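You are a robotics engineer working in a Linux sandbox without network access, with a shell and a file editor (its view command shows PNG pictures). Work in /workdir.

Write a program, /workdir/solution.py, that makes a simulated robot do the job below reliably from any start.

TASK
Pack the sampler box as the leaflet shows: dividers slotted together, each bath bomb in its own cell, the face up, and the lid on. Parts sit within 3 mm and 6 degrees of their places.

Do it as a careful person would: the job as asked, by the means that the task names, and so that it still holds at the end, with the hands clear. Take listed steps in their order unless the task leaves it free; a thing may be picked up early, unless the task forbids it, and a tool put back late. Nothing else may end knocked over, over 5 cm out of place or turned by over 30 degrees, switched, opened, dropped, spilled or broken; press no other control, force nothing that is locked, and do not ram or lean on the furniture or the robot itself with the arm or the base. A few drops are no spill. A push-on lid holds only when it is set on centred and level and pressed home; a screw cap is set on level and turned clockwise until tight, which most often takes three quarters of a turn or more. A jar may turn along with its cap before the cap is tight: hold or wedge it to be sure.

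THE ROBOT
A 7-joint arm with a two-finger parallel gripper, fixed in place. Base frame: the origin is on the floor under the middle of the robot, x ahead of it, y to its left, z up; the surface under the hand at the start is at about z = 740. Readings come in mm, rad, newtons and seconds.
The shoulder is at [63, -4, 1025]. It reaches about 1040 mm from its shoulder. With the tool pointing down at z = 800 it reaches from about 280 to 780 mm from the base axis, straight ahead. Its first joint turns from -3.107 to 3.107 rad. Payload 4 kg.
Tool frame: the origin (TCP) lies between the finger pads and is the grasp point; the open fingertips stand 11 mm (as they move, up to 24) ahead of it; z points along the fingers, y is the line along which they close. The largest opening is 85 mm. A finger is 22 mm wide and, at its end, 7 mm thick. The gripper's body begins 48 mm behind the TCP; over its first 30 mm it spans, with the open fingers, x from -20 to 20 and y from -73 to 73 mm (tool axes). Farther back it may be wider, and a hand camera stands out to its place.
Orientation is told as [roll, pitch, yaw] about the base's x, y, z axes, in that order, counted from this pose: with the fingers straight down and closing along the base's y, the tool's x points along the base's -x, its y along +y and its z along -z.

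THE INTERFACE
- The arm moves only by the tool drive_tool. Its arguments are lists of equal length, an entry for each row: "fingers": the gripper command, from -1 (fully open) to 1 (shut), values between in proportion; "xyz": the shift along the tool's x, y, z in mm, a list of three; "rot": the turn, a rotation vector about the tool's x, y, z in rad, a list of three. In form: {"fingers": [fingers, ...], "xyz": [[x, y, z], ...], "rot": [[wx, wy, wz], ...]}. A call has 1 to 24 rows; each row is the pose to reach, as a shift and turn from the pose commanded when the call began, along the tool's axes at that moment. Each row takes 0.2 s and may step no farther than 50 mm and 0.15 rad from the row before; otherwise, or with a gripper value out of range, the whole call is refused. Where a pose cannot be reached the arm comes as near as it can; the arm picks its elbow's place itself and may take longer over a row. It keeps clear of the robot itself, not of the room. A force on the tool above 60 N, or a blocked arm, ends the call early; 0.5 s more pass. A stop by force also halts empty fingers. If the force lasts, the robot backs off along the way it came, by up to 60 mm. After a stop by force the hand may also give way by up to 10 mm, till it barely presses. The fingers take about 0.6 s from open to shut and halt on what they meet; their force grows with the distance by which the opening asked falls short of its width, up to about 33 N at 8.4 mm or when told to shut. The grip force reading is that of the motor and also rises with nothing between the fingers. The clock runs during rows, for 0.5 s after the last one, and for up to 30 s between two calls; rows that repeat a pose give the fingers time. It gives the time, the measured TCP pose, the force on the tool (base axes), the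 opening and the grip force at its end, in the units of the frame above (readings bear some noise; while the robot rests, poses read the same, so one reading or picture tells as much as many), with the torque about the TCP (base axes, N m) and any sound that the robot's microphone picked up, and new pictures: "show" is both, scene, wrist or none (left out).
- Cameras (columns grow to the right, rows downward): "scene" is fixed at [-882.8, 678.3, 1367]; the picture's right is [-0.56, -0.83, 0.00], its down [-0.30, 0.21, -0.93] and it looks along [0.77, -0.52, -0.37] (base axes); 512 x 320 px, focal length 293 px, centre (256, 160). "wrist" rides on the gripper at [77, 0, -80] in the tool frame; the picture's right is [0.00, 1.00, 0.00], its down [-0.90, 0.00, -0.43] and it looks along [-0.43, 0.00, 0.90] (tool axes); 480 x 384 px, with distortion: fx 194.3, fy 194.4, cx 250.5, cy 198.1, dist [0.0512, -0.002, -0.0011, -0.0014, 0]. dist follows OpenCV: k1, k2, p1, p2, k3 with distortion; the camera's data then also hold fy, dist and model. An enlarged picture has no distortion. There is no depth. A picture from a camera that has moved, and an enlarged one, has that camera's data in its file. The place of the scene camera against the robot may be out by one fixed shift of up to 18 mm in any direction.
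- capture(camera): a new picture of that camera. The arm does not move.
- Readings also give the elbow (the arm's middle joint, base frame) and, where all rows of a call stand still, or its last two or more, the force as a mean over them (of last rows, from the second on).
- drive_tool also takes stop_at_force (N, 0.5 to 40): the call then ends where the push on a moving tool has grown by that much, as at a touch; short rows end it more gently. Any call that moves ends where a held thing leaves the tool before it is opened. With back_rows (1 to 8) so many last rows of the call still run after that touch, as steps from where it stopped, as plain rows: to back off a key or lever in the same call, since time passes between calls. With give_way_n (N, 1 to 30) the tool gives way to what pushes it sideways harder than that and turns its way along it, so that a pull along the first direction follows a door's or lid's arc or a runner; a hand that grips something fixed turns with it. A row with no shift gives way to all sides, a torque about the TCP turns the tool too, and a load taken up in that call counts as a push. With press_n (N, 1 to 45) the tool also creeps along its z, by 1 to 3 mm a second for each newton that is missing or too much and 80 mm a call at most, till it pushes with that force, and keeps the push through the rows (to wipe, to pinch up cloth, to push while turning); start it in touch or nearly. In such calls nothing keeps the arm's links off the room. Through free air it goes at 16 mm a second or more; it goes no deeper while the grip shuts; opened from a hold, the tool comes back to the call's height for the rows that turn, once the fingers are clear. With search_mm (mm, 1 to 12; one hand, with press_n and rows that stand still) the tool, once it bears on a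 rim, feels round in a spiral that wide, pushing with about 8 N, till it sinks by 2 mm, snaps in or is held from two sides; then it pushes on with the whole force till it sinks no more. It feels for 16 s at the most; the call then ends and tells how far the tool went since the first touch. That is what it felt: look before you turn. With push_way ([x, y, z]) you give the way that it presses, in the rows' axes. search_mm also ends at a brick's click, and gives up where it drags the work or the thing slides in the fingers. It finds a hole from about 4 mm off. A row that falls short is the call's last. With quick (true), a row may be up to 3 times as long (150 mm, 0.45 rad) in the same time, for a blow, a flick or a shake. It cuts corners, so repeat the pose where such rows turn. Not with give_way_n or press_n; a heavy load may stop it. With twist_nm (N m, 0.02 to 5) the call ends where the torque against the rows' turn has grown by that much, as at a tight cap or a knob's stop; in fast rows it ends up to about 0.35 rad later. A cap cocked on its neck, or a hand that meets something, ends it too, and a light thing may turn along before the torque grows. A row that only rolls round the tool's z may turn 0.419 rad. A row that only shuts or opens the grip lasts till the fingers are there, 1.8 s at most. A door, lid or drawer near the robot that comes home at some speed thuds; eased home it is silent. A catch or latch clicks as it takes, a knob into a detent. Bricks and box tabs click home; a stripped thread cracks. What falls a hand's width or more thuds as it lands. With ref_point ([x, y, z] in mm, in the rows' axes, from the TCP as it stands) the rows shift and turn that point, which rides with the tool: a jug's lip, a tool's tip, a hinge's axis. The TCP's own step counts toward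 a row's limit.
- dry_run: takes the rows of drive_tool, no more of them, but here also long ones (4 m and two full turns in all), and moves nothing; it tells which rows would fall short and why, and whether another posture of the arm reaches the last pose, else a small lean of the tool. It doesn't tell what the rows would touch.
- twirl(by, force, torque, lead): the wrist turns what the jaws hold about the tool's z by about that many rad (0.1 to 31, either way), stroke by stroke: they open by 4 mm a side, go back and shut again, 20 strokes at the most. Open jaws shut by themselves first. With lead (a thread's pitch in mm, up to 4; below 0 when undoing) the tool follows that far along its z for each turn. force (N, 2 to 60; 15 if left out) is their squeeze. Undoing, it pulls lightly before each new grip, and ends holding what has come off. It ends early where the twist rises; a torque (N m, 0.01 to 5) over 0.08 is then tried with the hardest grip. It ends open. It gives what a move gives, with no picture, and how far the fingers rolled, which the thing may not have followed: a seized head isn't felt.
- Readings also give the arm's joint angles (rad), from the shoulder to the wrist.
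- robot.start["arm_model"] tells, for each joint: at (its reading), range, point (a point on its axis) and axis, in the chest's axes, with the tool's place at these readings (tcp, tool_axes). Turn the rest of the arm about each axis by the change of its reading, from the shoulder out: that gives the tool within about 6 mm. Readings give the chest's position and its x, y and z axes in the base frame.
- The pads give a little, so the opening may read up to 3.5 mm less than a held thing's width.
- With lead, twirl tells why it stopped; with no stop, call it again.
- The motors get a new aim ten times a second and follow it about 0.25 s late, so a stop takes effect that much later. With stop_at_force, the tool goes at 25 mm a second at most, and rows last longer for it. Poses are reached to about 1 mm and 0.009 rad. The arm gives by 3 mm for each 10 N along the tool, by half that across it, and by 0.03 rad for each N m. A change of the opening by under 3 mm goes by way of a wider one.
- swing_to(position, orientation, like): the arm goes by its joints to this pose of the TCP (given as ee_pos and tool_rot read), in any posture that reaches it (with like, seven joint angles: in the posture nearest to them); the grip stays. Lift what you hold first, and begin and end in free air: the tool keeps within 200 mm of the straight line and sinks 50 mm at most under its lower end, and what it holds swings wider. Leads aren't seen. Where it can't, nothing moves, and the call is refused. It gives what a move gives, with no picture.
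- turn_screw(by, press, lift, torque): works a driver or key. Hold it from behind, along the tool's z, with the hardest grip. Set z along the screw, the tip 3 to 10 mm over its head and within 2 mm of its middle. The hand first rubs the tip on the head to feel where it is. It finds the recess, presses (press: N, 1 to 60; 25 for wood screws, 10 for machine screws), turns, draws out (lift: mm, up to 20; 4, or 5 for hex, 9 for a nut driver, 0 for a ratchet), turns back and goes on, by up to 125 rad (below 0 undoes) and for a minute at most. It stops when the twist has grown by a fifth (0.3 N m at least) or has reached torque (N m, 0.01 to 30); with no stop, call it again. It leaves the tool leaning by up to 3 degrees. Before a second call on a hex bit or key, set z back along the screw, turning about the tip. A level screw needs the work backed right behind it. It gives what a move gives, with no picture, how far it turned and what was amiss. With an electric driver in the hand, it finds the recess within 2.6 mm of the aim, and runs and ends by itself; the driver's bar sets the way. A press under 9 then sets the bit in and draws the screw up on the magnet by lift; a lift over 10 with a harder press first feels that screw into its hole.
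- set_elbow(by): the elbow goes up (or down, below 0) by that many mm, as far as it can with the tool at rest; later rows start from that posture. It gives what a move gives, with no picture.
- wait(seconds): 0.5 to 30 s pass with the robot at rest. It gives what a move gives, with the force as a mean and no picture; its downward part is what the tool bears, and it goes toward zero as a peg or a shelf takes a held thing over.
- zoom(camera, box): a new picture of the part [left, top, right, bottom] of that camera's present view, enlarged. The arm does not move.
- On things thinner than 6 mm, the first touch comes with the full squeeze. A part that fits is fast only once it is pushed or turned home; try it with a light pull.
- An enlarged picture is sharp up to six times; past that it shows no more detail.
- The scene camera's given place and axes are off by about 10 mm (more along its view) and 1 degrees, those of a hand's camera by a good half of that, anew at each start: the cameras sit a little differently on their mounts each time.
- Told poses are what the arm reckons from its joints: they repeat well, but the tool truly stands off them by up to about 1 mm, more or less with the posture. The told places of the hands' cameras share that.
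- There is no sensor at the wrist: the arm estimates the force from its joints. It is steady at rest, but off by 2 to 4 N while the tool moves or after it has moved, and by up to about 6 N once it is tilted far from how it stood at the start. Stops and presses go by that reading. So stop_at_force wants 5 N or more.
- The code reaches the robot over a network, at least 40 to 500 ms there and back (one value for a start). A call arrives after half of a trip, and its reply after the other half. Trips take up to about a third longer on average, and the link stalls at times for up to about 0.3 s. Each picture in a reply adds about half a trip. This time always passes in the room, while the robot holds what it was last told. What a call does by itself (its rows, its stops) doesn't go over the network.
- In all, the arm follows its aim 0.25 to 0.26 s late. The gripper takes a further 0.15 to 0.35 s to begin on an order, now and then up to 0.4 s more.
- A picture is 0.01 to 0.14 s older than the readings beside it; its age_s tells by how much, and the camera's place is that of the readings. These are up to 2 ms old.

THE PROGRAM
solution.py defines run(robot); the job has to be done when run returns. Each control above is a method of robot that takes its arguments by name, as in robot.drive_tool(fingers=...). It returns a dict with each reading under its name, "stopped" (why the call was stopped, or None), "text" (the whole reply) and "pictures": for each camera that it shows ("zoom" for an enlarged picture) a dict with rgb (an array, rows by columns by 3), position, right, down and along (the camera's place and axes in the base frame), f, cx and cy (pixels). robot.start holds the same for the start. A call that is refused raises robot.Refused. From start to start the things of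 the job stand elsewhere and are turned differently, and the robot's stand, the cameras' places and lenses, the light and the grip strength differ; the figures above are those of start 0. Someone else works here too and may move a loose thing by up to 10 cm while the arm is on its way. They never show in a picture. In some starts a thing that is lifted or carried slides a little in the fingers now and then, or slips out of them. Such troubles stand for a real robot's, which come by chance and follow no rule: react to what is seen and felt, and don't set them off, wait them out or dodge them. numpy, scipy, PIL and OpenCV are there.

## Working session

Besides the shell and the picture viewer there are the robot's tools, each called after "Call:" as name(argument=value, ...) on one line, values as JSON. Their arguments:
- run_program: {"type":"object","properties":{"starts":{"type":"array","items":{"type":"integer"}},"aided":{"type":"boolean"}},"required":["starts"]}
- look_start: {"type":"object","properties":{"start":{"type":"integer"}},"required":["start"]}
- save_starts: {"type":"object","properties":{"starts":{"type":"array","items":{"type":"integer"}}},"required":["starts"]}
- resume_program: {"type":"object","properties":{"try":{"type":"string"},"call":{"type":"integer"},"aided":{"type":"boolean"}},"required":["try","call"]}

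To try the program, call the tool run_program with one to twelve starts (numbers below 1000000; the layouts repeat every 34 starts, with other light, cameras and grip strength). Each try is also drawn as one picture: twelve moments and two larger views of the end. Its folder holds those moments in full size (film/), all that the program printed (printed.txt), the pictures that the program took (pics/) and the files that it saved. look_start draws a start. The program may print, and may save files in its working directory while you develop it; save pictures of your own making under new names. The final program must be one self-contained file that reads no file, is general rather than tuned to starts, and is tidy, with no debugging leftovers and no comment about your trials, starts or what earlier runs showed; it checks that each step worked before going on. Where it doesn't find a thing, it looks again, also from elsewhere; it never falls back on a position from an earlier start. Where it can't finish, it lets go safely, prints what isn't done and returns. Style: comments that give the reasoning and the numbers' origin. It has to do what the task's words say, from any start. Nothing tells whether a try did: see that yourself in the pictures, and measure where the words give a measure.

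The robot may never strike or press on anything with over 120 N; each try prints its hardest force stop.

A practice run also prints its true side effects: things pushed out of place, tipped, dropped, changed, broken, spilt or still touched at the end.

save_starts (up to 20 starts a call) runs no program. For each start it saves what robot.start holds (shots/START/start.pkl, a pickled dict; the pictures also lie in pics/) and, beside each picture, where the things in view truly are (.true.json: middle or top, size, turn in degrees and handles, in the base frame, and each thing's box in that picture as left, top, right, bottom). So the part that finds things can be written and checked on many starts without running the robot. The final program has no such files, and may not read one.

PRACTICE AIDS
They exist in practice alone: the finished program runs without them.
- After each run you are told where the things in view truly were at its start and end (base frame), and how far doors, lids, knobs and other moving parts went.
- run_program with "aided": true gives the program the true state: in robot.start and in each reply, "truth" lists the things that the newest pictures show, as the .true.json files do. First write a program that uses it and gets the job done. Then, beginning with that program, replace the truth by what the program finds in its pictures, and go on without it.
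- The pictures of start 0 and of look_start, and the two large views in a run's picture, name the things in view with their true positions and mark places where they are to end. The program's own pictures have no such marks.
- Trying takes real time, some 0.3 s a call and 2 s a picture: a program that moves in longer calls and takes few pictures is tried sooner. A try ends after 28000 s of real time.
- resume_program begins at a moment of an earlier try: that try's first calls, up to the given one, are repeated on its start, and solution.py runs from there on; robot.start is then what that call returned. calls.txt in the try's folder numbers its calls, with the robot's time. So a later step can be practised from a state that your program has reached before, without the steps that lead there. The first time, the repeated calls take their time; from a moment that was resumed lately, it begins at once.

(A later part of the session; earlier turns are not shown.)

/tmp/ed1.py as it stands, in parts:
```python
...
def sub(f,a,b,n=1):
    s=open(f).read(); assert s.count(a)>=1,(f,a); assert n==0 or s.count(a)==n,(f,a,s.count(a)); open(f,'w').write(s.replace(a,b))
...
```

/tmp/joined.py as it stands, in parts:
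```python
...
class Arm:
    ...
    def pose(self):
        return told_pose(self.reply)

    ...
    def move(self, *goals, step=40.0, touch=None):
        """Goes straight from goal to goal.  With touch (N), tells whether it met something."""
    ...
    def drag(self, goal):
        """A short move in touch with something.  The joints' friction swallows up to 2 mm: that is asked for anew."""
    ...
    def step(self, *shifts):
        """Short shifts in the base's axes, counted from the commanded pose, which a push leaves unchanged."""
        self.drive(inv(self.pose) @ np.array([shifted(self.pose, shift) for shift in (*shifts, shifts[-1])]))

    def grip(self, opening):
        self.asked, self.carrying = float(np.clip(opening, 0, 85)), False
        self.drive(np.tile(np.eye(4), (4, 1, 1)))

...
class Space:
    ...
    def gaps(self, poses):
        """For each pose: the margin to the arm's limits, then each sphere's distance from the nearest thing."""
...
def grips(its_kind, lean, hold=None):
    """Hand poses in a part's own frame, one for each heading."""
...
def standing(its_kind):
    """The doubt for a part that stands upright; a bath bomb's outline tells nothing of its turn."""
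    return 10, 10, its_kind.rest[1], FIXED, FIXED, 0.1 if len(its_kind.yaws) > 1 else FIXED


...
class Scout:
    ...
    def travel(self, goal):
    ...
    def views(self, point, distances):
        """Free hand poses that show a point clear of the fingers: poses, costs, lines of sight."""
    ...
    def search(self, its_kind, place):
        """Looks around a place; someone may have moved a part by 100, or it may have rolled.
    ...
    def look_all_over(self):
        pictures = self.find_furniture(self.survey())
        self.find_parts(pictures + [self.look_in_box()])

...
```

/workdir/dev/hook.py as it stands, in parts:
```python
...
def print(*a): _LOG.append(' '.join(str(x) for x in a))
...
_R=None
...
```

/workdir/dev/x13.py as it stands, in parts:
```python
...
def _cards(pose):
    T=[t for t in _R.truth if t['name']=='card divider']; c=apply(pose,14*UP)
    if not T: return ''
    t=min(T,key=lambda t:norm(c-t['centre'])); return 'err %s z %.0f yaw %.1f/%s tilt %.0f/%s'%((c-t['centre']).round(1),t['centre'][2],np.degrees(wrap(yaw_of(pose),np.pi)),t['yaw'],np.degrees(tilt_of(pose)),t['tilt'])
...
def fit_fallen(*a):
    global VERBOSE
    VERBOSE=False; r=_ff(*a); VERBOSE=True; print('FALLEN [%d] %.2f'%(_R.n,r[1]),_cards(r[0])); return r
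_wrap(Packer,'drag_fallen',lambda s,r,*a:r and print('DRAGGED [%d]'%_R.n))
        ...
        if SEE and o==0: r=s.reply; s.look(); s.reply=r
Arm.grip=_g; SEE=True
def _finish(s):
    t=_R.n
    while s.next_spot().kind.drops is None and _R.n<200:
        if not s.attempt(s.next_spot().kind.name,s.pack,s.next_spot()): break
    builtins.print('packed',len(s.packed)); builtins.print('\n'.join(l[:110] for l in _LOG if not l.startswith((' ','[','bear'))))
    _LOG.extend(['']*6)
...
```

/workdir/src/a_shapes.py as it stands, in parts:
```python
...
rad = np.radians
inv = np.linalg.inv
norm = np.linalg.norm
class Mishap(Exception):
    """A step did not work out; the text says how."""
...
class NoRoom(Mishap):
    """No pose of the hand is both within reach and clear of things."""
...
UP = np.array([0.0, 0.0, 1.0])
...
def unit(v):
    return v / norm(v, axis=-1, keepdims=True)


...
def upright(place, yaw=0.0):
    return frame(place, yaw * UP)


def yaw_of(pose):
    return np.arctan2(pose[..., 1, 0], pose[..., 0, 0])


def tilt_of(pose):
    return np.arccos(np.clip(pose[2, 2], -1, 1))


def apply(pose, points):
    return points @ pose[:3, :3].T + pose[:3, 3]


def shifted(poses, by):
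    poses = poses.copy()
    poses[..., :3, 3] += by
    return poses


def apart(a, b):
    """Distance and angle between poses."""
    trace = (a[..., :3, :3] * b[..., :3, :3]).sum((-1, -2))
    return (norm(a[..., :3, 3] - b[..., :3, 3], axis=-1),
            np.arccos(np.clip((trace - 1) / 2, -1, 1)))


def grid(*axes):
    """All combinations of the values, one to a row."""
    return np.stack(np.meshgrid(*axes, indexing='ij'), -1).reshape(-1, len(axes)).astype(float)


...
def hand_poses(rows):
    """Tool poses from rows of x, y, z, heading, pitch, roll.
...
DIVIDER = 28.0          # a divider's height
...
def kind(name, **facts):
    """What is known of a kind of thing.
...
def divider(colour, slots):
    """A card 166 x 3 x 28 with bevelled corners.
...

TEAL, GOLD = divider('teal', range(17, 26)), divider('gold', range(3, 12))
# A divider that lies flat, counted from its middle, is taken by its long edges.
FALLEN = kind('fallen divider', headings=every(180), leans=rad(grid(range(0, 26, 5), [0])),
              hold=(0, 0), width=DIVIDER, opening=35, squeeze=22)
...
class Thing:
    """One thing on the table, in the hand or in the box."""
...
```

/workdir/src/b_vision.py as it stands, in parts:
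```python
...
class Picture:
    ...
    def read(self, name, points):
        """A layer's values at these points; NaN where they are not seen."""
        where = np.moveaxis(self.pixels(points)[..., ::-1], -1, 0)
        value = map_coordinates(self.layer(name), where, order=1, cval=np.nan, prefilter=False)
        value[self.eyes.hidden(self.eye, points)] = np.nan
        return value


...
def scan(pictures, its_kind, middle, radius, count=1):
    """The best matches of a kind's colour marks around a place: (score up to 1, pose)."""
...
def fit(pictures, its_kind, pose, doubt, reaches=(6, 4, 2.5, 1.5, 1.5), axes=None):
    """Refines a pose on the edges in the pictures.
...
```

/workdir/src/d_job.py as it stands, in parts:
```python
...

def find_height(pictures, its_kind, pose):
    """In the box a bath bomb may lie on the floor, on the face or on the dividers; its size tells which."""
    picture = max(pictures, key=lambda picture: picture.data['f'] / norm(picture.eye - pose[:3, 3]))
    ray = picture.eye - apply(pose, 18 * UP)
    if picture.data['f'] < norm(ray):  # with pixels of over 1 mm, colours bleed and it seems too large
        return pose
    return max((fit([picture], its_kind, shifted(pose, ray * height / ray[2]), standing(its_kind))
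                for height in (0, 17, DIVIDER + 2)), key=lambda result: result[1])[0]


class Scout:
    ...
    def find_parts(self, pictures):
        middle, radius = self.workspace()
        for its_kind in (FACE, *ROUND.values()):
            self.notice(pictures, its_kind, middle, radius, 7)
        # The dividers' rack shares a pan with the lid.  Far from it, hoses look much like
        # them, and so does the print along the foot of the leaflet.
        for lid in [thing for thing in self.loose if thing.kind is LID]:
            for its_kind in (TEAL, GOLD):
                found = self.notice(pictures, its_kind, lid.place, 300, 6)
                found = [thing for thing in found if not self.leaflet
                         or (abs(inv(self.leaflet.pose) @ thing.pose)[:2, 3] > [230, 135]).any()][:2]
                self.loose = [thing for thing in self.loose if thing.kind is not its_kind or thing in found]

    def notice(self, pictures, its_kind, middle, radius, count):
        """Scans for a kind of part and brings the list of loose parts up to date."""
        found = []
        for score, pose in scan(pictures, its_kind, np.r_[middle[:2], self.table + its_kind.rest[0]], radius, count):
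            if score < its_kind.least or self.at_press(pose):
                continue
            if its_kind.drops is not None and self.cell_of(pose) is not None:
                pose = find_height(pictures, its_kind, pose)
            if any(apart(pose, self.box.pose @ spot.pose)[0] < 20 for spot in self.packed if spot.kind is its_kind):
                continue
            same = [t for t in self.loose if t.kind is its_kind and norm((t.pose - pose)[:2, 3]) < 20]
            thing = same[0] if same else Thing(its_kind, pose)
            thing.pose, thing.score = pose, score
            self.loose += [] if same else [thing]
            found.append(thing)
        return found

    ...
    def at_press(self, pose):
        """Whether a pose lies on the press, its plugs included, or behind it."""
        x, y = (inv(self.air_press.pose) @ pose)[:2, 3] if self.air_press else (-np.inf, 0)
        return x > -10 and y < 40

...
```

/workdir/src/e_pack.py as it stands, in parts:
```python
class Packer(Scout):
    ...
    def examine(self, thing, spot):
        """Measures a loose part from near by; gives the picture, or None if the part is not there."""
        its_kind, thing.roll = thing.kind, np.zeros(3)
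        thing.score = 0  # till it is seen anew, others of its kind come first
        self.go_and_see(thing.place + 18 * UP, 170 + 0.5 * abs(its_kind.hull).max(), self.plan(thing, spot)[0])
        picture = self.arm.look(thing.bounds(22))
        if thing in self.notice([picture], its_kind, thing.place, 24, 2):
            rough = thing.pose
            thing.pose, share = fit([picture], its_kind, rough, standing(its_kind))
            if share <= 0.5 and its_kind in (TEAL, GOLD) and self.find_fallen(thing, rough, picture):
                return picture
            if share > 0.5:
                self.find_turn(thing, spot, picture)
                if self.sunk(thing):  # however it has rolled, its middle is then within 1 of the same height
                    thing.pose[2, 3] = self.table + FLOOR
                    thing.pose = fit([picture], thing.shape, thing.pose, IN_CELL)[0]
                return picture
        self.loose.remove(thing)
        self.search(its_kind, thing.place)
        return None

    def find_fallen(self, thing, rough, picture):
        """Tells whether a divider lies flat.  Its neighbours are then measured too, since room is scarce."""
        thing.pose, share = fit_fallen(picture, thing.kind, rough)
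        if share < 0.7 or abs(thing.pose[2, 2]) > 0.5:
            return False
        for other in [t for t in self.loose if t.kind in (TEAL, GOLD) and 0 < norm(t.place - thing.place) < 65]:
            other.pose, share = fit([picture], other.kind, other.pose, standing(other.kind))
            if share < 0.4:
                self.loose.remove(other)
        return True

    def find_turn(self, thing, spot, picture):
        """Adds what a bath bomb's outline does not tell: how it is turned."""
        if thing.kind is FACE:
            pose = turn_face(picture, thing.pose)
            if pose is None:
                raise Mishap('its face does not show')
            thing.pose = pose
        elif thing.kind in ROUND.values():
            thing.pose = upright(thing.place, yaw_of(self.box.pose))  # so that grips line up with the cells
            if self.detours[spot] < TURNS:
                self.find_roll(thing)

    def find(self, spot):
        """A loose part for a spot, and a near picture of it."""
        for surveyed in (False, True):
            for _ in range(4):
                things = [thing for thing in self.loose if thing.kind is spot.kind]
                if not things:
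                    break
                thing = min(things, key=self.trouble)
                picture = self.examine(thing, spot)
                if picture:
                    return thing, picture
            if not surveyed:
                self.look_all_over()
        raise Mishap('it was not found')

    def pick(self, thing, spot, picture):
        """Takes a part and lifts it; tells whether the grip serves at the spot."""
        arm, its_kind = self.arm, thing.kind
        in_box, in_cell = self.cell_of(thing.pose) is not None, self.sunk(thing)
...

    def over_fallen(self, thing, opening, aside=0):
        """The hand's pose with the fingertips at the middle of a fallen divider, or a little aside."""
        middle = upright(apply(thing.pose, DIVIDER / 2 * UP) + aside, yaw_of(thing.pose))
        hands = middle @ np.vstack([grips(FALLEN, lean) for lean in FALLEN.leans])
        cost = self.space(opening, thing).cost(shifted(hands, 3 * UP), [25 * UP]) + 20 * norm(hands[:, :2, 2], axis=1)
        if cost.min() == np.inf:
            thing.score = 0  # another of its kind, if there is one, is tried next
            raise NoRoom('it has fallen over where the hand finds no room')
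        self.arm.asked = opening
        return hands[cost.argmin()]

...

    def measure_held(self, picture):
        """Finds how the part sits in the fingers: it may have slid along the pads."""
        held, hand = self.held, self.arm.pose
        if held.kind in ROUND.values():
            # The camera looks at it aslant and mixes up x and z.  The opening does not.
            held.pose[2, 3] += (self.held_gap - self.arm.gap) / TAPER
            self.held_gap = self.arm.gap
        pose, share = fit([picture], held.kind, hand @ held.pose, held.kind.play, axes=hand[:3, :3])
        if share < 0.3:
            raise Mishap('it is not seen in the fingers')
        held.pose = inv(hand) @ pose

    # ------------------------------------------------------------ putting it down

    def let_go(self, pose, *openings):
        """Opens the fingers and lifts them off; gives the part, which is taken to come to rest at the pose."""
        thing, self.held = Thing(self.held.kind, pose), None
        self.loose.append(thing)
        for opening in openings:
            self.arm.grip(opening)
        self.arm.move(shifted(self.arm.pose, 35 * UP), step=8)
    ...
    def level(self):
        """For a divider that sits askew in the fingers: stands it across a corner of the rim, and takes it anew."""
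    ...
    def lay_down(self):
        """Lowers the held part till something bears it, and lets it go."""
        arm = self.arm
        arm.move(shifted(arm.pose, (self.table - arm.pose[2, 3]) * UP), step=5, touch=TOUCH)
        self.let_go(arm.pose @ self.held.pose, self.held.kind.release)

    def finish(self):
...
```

View /workdir/runs/057_start9/film.png

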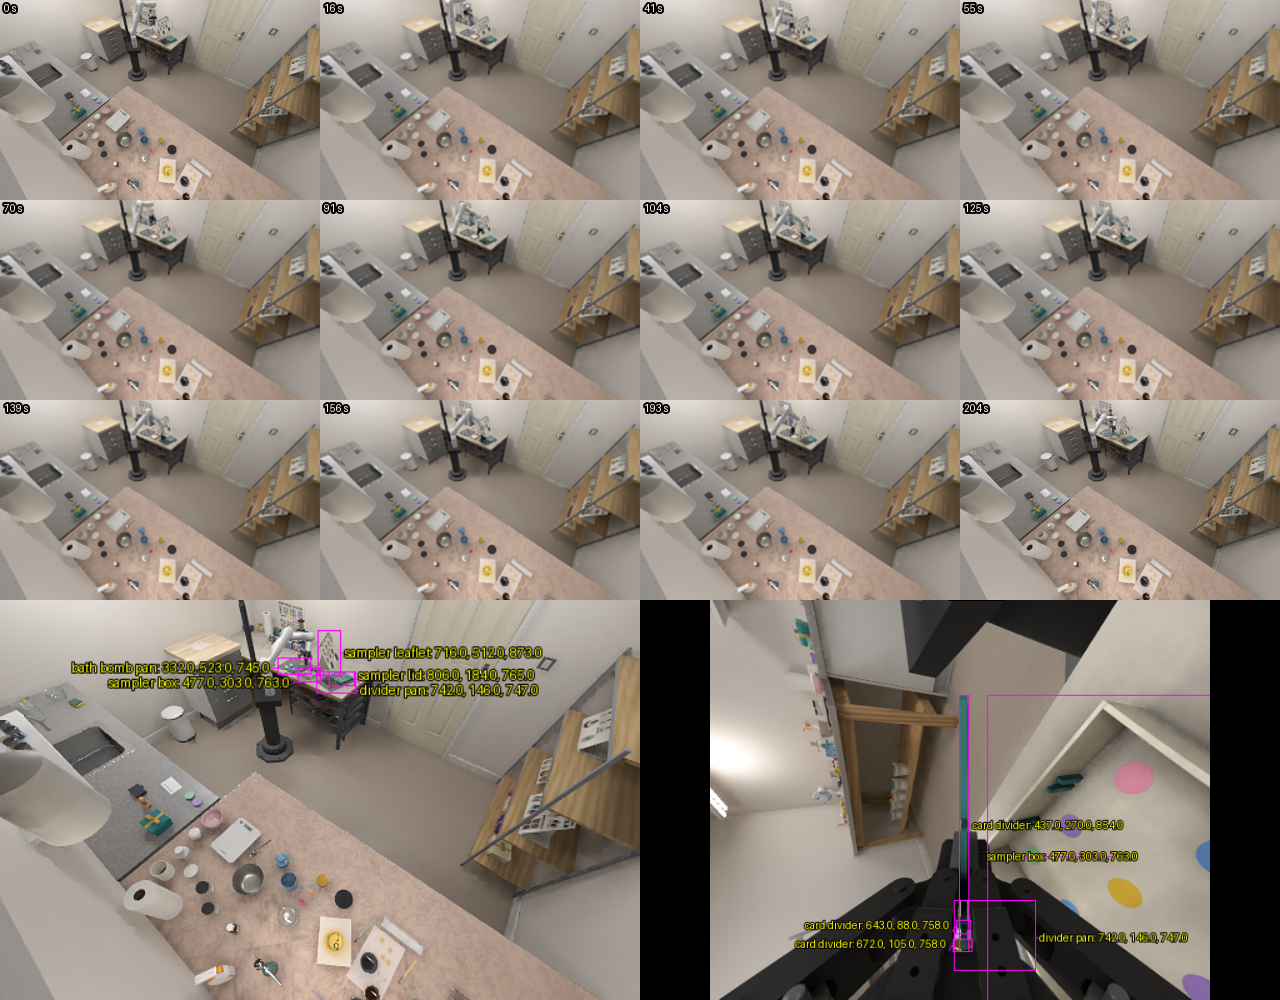

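```bash
cd /workdir; cat > /tmp/e2.py <<'E'
exec(open('/tmp/ed1.py').read())
E='/workdir/src/e_pack.py'
s=open(E).read(); i=s.index('    def over_fallen('); j=s.index('    def measure_held(')
s=s[:i]+'''    def measure_held('''+s[j+len('    def measure_held('):]
k=s.index('    # ------------------------------------------------------------ putting it down')
s=s[:k]+'''    # ------------------------------------------------------------ a divider that has fallen over

    def find_fallen(self, thing, rough, picture):
        """Tells whether a divider lies flat.  Its neighbours are then measured too, since room is scarce."""
        thing.pose, share = fit_fallen(picture, thing.kind, rough)
        if share < 0.7 or abs(thing.pose[2, 2]) > 0.5:
            return False
        for other in [t for t in self.loose if t.kind in DIVIDERS and 0 < norm(t.place - thing.place) < 65]:
            other.pose, share = fit([picture], other.kind, other.pose, standing(other.kind))
            if share < 0.4:
                self.loose.remove(other)
        return True

    def rate_fallen(self, thing, opening, aside):
        """Hand poses with the fingertips at a fallen divider's middle, or aside from it, and their costs."""
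        middle = upright(apply(thing.pose, DIVIDER / 2 * UP) + aside, yaw_of(thing.pose))
        hands = middle @ np.vstack([grips(FALLEN, lean) for lean in FALLEN.leans])
        cost = self.space(opening, thing).cost(shifted(hands, 3 * UP), [25 * UP])
        return hands, cost + 20 * norm(hands[:, :2, 2], axis=1)

    def come_over(self, thing, opening, aside=0):
        """Goes to just above the best of those poses, and gives it."""
        hands, cost = self.rate_fallen(thing, opening, aside)
        if cost.min() == np.inf:
            thing.score = 0  # another of its kind, if there is one, is tried next
            raise NoRoom('it has fallen over where the hand finds no room')
        self.arm.asked = opening
        self.travel(shifted(hands[cost.argmin()], 25 * UP))
        return hands[cost.argmin()]

    def drag_fallen(self, thing):
        """In the rack it lies on the pan's rim, or too near a neighbour for a finger.

        Drags it onto the blocks of a free slot, which bear it up to 4 off their middle.
        Tells whether there was need to.
        """
        arm, middle = self.arm, apply(thing.pose, DIVIDER / 2 * UP)
        ways = [old.pose[:3, 1] * (old.pose[:3, 1] @ (old.place - middle) + off) for old in self.vacated
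                if old.kind in DIVIDERS and norm(old.place - middle) < 45 for off in range(-4, 5, 2)]
        way = min(ways, default=np.zeros(3),
                  key=lambda way: min(self.rate_fallen(thing, FALLEN.opening, way)[1].min(), 100) + 0.3 * norm(way))
        if norm(way) < 2:
            return False
        start = self.come_over(thing, 0, 4 * unit(way))
        arm.move(shifted(start, 8 * UP), shifted(start, -8 * UP), step=2, touch=6)
        arm.step(-2.5 * UP)  # about 8 N
        arm.drag(shifted(arm.pose, way))
        arm.step(4 * UP, 10 * UP, 25 * UP)
        thing.pose = shifted(thing.pose, way)
        return True

    def plan_swing(self, side):
        """Poses of the hand as it rolls about the wrist, from pointing down to 25 degrees above level."""
        arm, space, swings = self.arm, self.space(FALLEN.opening, load=self.held), []
        for azimuth, distance, height in grid(rad([30, 15, 45, 60]), [410, 350], [430, 500]):
            wrist = apply(upright((*arm.shoulder[:2], self.table), azimuth), np.array([distance, 0, height]))
            poses = hand_poses(grid(*wrist[:, None], [azimuth - side * np.pi / 2], [0], side * rad(range(0, 116, 23))))
            swings.append(shifted(poses, arm.hand * poses[:, :3, 2]))
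        return max(swings, key=lambda swing: min(space.gaps(swing)[:, 1:].min(), 45))

    def raise_fallen(self, thing):
        """Takes it by its long edges, and turns it in the fingers till they pinch it flat.

        With the fingers pointing upward it stands on the lower pad, and topples onto
        that pad when they open.  The edge that it stood on stays foremost.
        """
        arm, take = self.arm, self.come_over(thing, FALLEN.opening)
        if arm.move(shifted(take, -6 * UP), step=2, touch=6):
            arm.move(shifted(arm.pose, 1.5 * UP))  # closing, the fingertips reach 1 further
        arm.grip(FALLEN.squeeze)
        if not arm.holding:
            arm.grip(FALLEN.opening)
            raise Mishap('it has fallen over, and the fingers missed its edges')
        self.loose.remove(thing)
        self.held, self.way_back, arm.carrying = Thing(thing.kind, inv(arm.pose) @ thing.pose), None, True
        arm.move(shifted(arm.pose, thing.kind.lift * UP), step=8)
        swing = self.plan_swing(-np.sign(self.held.pose[1, 2]))
        self.travel(swing[0])
        arm.move(*swing[1:])
        arm.grip(DIVIDER + 5)
        arm.grip(0)
        toppled, arm.carrying = arm.gap < 8, True
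        if toppled:  # it sits 20 too deep, till level() lets it slide down onto the rim
            self.held.pose = inv(grips(thing.kind, np.zeros(2))[0])
        arm.move(*swing[-2::-1])
        if not toppled:
            self.travel(shifted(take, 25 * UP))
            self.lay_down()
            raise Mishap('it did not topple in the fingers')
        self.level()

'''+s[k:]
i=s.index('    def find_fallen('); j=s.index('    def find_turn(')
s=s[:i]+s[j:]
s=s.replace("in (TEAL, GOLD)","in DIVIDERS")
open(E,'w').write(s)
sub(E,"        self.let_go(arm.pose @ self.held.pose, self.held.kind.release)\n","        self.let_go(arm.pose @ self.held.pose, max(self.held.kind.release, arm.gap + 6))\n")
sub(E,"        elif self.held and self.held.kind in DIVIDERS:\n","        elif self.held and self.held.kind in DIVIDERS and tries % 2:\n")
sub(E,'''                self.look_all_over()
        raise Mishap('it was not found')
''','''                self.look_all_over()
                # A divider that has fallen back onto the rack hardly shows in the survey's slanting views.
                for old in [old for old in self.vacated if old.kind is spot.kind in DIVIDERS][-1:]:
                    self.search(old.kind, old.place)
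        raise Mishap('it was not found')
''')
sub(E,"its_kind, thing.place, 24, 2):","its_kind, thing.place, 50 if its_kind in DIVIDERS else 24, 3):")
sub(A,"TEAL, GOLD = divider(","DIVIDERS = TEAL, GOLD = divider(")
sub(D,"for its_kind in (TEAL, GOLD):","for its_kind in DIVIDERS:")
sub(D,'''            if any(apart(pose, self.box.pose @ spot.pose)[0] < 20 for spot in self.packed if spot.kind is its_kind):
                continue
            same = [t for t in self.loose if t.kind is its_kind and norm((t.pose - pose)[:2, 3]) < 20]
''','''            if any(alike(its_kind, pose, self.box.pose @ spot.pose) for spot in self.packed if spot.kind is its_kind):
                continue
            same = [t for t in self.loose if t.kind is its_kind and t not in found
                    and alike(its_kind, pose, shifted(t.pose, (pose - t.pose)[2, 3] * UP))]
''')
sub(D,'''def find_height(''','''def alike(its_kind, pose, other):
    """Whether two poses stand for the same part.  A divider still matches far along itself."""
    return norm((inv(pose) @ other)[:3, 3] / [4 if its_kind in DIVIDERS else 1, 1, 1]) < 20


def find_height(''')
E
python3 /tmp/e2.py; grep -n "TEAL, GOLD" src/*.py; awk 'length>120{print FILENAME": "FNR}' src/*.py; sed -n 1,95p src/a_shapes.py
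```

```text
src/a_shapes.py:302:DIVIDERS = TEAL, GOLD = divider('teal', range(17, 26)), divider('gold', range(3, 12))
"""Packs the sampler box: teal dividers, gold dividers, three rows of bath bombs, lid.

Everything is found with the wrist camera: first roughly, in a survey from high up,
then closely, by fitting each part's known outline to a near picture.  The camera's
mount is calibrated on the box's dots.  Each part is measured again in the fingers
before it goes in, and in the box afterwards.  A bath bomb that lies off its dot is
nudged there, one that has rolled over is stood up, and a step that failed is done anew.

Units are mm, rad and N.  A pose is a 4x4 matrix in the base frame.
"""
from collections import Counter
from contextlib import suppress
from types import SimpleNamespace

import cv2
import numpy as np
from scipy.ndimage import gaussian_filter1d, map_coordinates
from scipy.optimize import least_squares
from scipy.spatial.transform import Rotation

rad = np.radians
inv = np.linalg.inv
norm = np.linalg.norm


class Mishap(Exception):
    """A step did not work out; the text says how."""


class Bump(Mishap):
    """The hand met something where nothing was known to be."""


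class Short(Mishap):
    """The arm did not get to a pose."""


class NoRoom(Mishap):
    """No pose of the hand is both within reach and clear of things."""


# ---------------------------------------------------------------- geometry

UP = np.array([0.0, 0.0, 1.0])


def wrap(angle, period=2 * np.pi):
    return (angle + period / 2) % period - period / 2


def unit(v):
    return v / norm(v, axis=-1, keepdims=True)


def frame(place=(0, 0, 0), turn=(0, 0, 0)):
    """Pose from a place and a rotation vector."""
    pose = np.eye(4)
    pose[:3, :3] = Rotation.from_rotvec(turn).as_matrix()
    pose[:3, 3] = place
    return pose


def upright(place, yaw=0.0):
    return frame(place, yaw * UP)


def yaw_of(pose):
    return np.arctan2(pose[..., 1, 0], pose[..., 0, 0])


def tilt_of(pose):
    return np.arccos(np.clip(pose[2, 2], -1, 1))


def apply(pose, points):
    return points @ pose[:3, :3].T + pose[:3, 3]


def shifted(poses, by):
    poses = poses.copy()
    poses[..., :3, 3] += by
    return poses


def apart(a, b):
    """Distance and angle between poses."""
    trace = (a[..., :3, :3] * b[..., :3, :3]).sum((-1, -2))
    return (norm(a[..., :3, 3] - b[..., :3, 3], axis=-1),
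            np.arccos(np.clip((trace - 1) / 2, -1, 1)))


def grid(*axes):
    """All combinations of the values, one to a row."""
    return np.stack(np.meshgrid(*axes, indexing='ij'), -1).reshape(-1, len(axes)).astype(float)
```

```bash
cd /workdir; cp src_v6/d_job.py src/d_job.py; cat > /tmp/e2.py <<'E'
exec(open('/tmp/ed1.py').read())
E='/workdir/src/e_pack.py'
sub(D,"for its_kind in (TEAL, GOLD):","for its_kind in DIVIDERS:")
sub(D,'''        found = []
        for score, pose in scan(pictures, its_kind, np.r_[middle[:2], self.table + its_kind.rest[0]], radius, count):
            if score < its_kind.least or self.at_press(pose):
                continue
''','''        found, middle, long = [], np.r_[middle[:2], self.table + its_kind.rest[0]], its_kind in DIVIDERS
        # A divider still matches far along itself.  A wider scan finds its true middle first, which rules that out.
        matches = scan(pictures, its_kind, middle, radius + 60 * long, count + 5 * long)
        for score, pose in [match for match in matches if abs(match[1][:3, 3] - middle).max() < radius + 1][:count]:
            if score < its_kind.least or self.at_press(pose):
                continue
''')
sub(D,'''            if any(apart(pose, self.box.pose @ spot.pose)[0] < 20 for spot in self.packed if spot.kind is its_kind):
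''','''            if any(norm((inv(self.box.pose @ spot.pose) @ pose)[:3, 3] / [1 + 3 * long, 1, 1]) < 20
                   for spot in self.packed if spot.kind is its_kind):
''')
sub(E,"its_kind, thing.place, 50 if its_kind in DIVIDERS else 24, 3):","its_kind, thing.place, 24, 2):")
sub(E,'''    def find_fallen(self, thing, rough, picture):
        """Tells whether a divider lies flat.  Its neighbours are then measured too, since room is scarce."""
        thing.pose, share = fit_fallen(picture, thing.kind, rough)
        if share < 0.7 or abs(thing.pose[2, 2]) > 0.5:
            return False
        for other''','''    def measure_neighbours(self, thing, picture):
        """Room in the rack is scarce: measures the dividers beside one, and forgets those that are not there."""
        for other''')
sub(E,'''                self.loose.remove(other)
        return True
''','''                self.loose.remove(other)
''')
sub(E,'''            if share <= 0.5 and its_kind in DIVIDERS and self.find_fallen(thing, rough, picture):
                return picture
            if share > 0.5:
''','''            if share <= 0.5 and its_kind in DIVIDERS:
                thing.pose, share = fit_fallen(picture, its_kind, rough)
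                share *= share > 0.7 and abs(thing.pose[2, 2]) < 0.5
            if share > 0.5:
                if its_kind in DIVIDERS and (self.tries[spot] > 1 or tilt_of(thing.pose) > rad(10)):
                    self.measure_neighbours(thing, picture)
''')
E
python3 /tmp/e2.py; awk 'length>120{print FILENAME": "FNR}' src/*.py; grep -n "class Thing" -A32 src/a_shapes.py
python3 - <<'E'
s=open('/workdir/dev/x13.py').read()
s=s.replace("TRIES=5","TRIES=8").replace("_R.n<200","_R.n<220").replace("""print('FALLEN [%d] %.2f'%(_R.n,r[1]),_cards(r[0]))""","""print('FALLEN'*int(r[1]>.7)+' [%d] %.2f'%(_R.n,r[1]),_cards(r[0]))""")
s=s.replace("SEE=True","SEE=False").replace("if not l.startswith((' ','[','bear'))","if not l.startswith((' ','[','bear')) and 'slipped out' not in l").replace("l[:110]","l[:70]")
open('/workdir/dev/x13.py','w').write(s)
E
dev/mk.sh "" dev/x13.py
```

```text
340:class Thing:
341-    """One thing on the table, in the hand or in the box."""
342-
343-    def __init__(self, its_kind, pose, score=1.0):
344-        self.kind, self.pose, self.score = its_kind, pose, score
345-        self.roll = np.zeros(3)  # how a round bath bomb has rolled; its pose stays upright
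346-        self.handy = False       # whether it was set down here to be taken anew
347-        self.cramped = False     # whether the hand cannot lean over it far enough to stand it up
348-
349-    @property
350-    def place(self):
351-        return self.pose[:3, 3]
352-
353-    @property
354-    def shape(self):
355-        """Its kind, with the hull turned as it has rolled."""
356-        return kind(**{**vars(self.kind), 'hull': apply(rolling(self.roll), self.kind.hull)})
357-
358-    def bounds(self, margin):
359-        """Corners of a cuboid around it, with a margin at the sides."""
360-        x, y, z = self.kind.hull.max(0) if self.kind.hull is not None else (87, 87, RIM)
361-        return apply(self.pose, grid([-x - margin, x + margin], [-y - margin, y + margin], [0, z]))
362-
363-    def solids(self):
364-        return [(self.pose @ pose, half, rounding) for pose, half, rounding in self.kind.solids]
365-
366-
367-# The leaflet's steps in their order: the parts of each, posed in the box.
368-STEPS = [
369-    [Thing(TEAL, upright((0, side * CELL / 2, FLOOR))) for side in (1, -1)],
370-    [Thing(GOLD, upright((side * CELL / 2, 0, FLOOR), np.pi / 2)) for side in (1, -1)],
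371-    *[[Thing(ROUND[DOTS[x, y]], upright((x * CELL, y * CELL, FLOOR))) if x or y
372-       else Thing(FACE, upright((0, 0, FLOOR), FACE_YAW)) for x in (-1, 0, 1)] for y in (1, 0, -1)],
2138 solution.py
```

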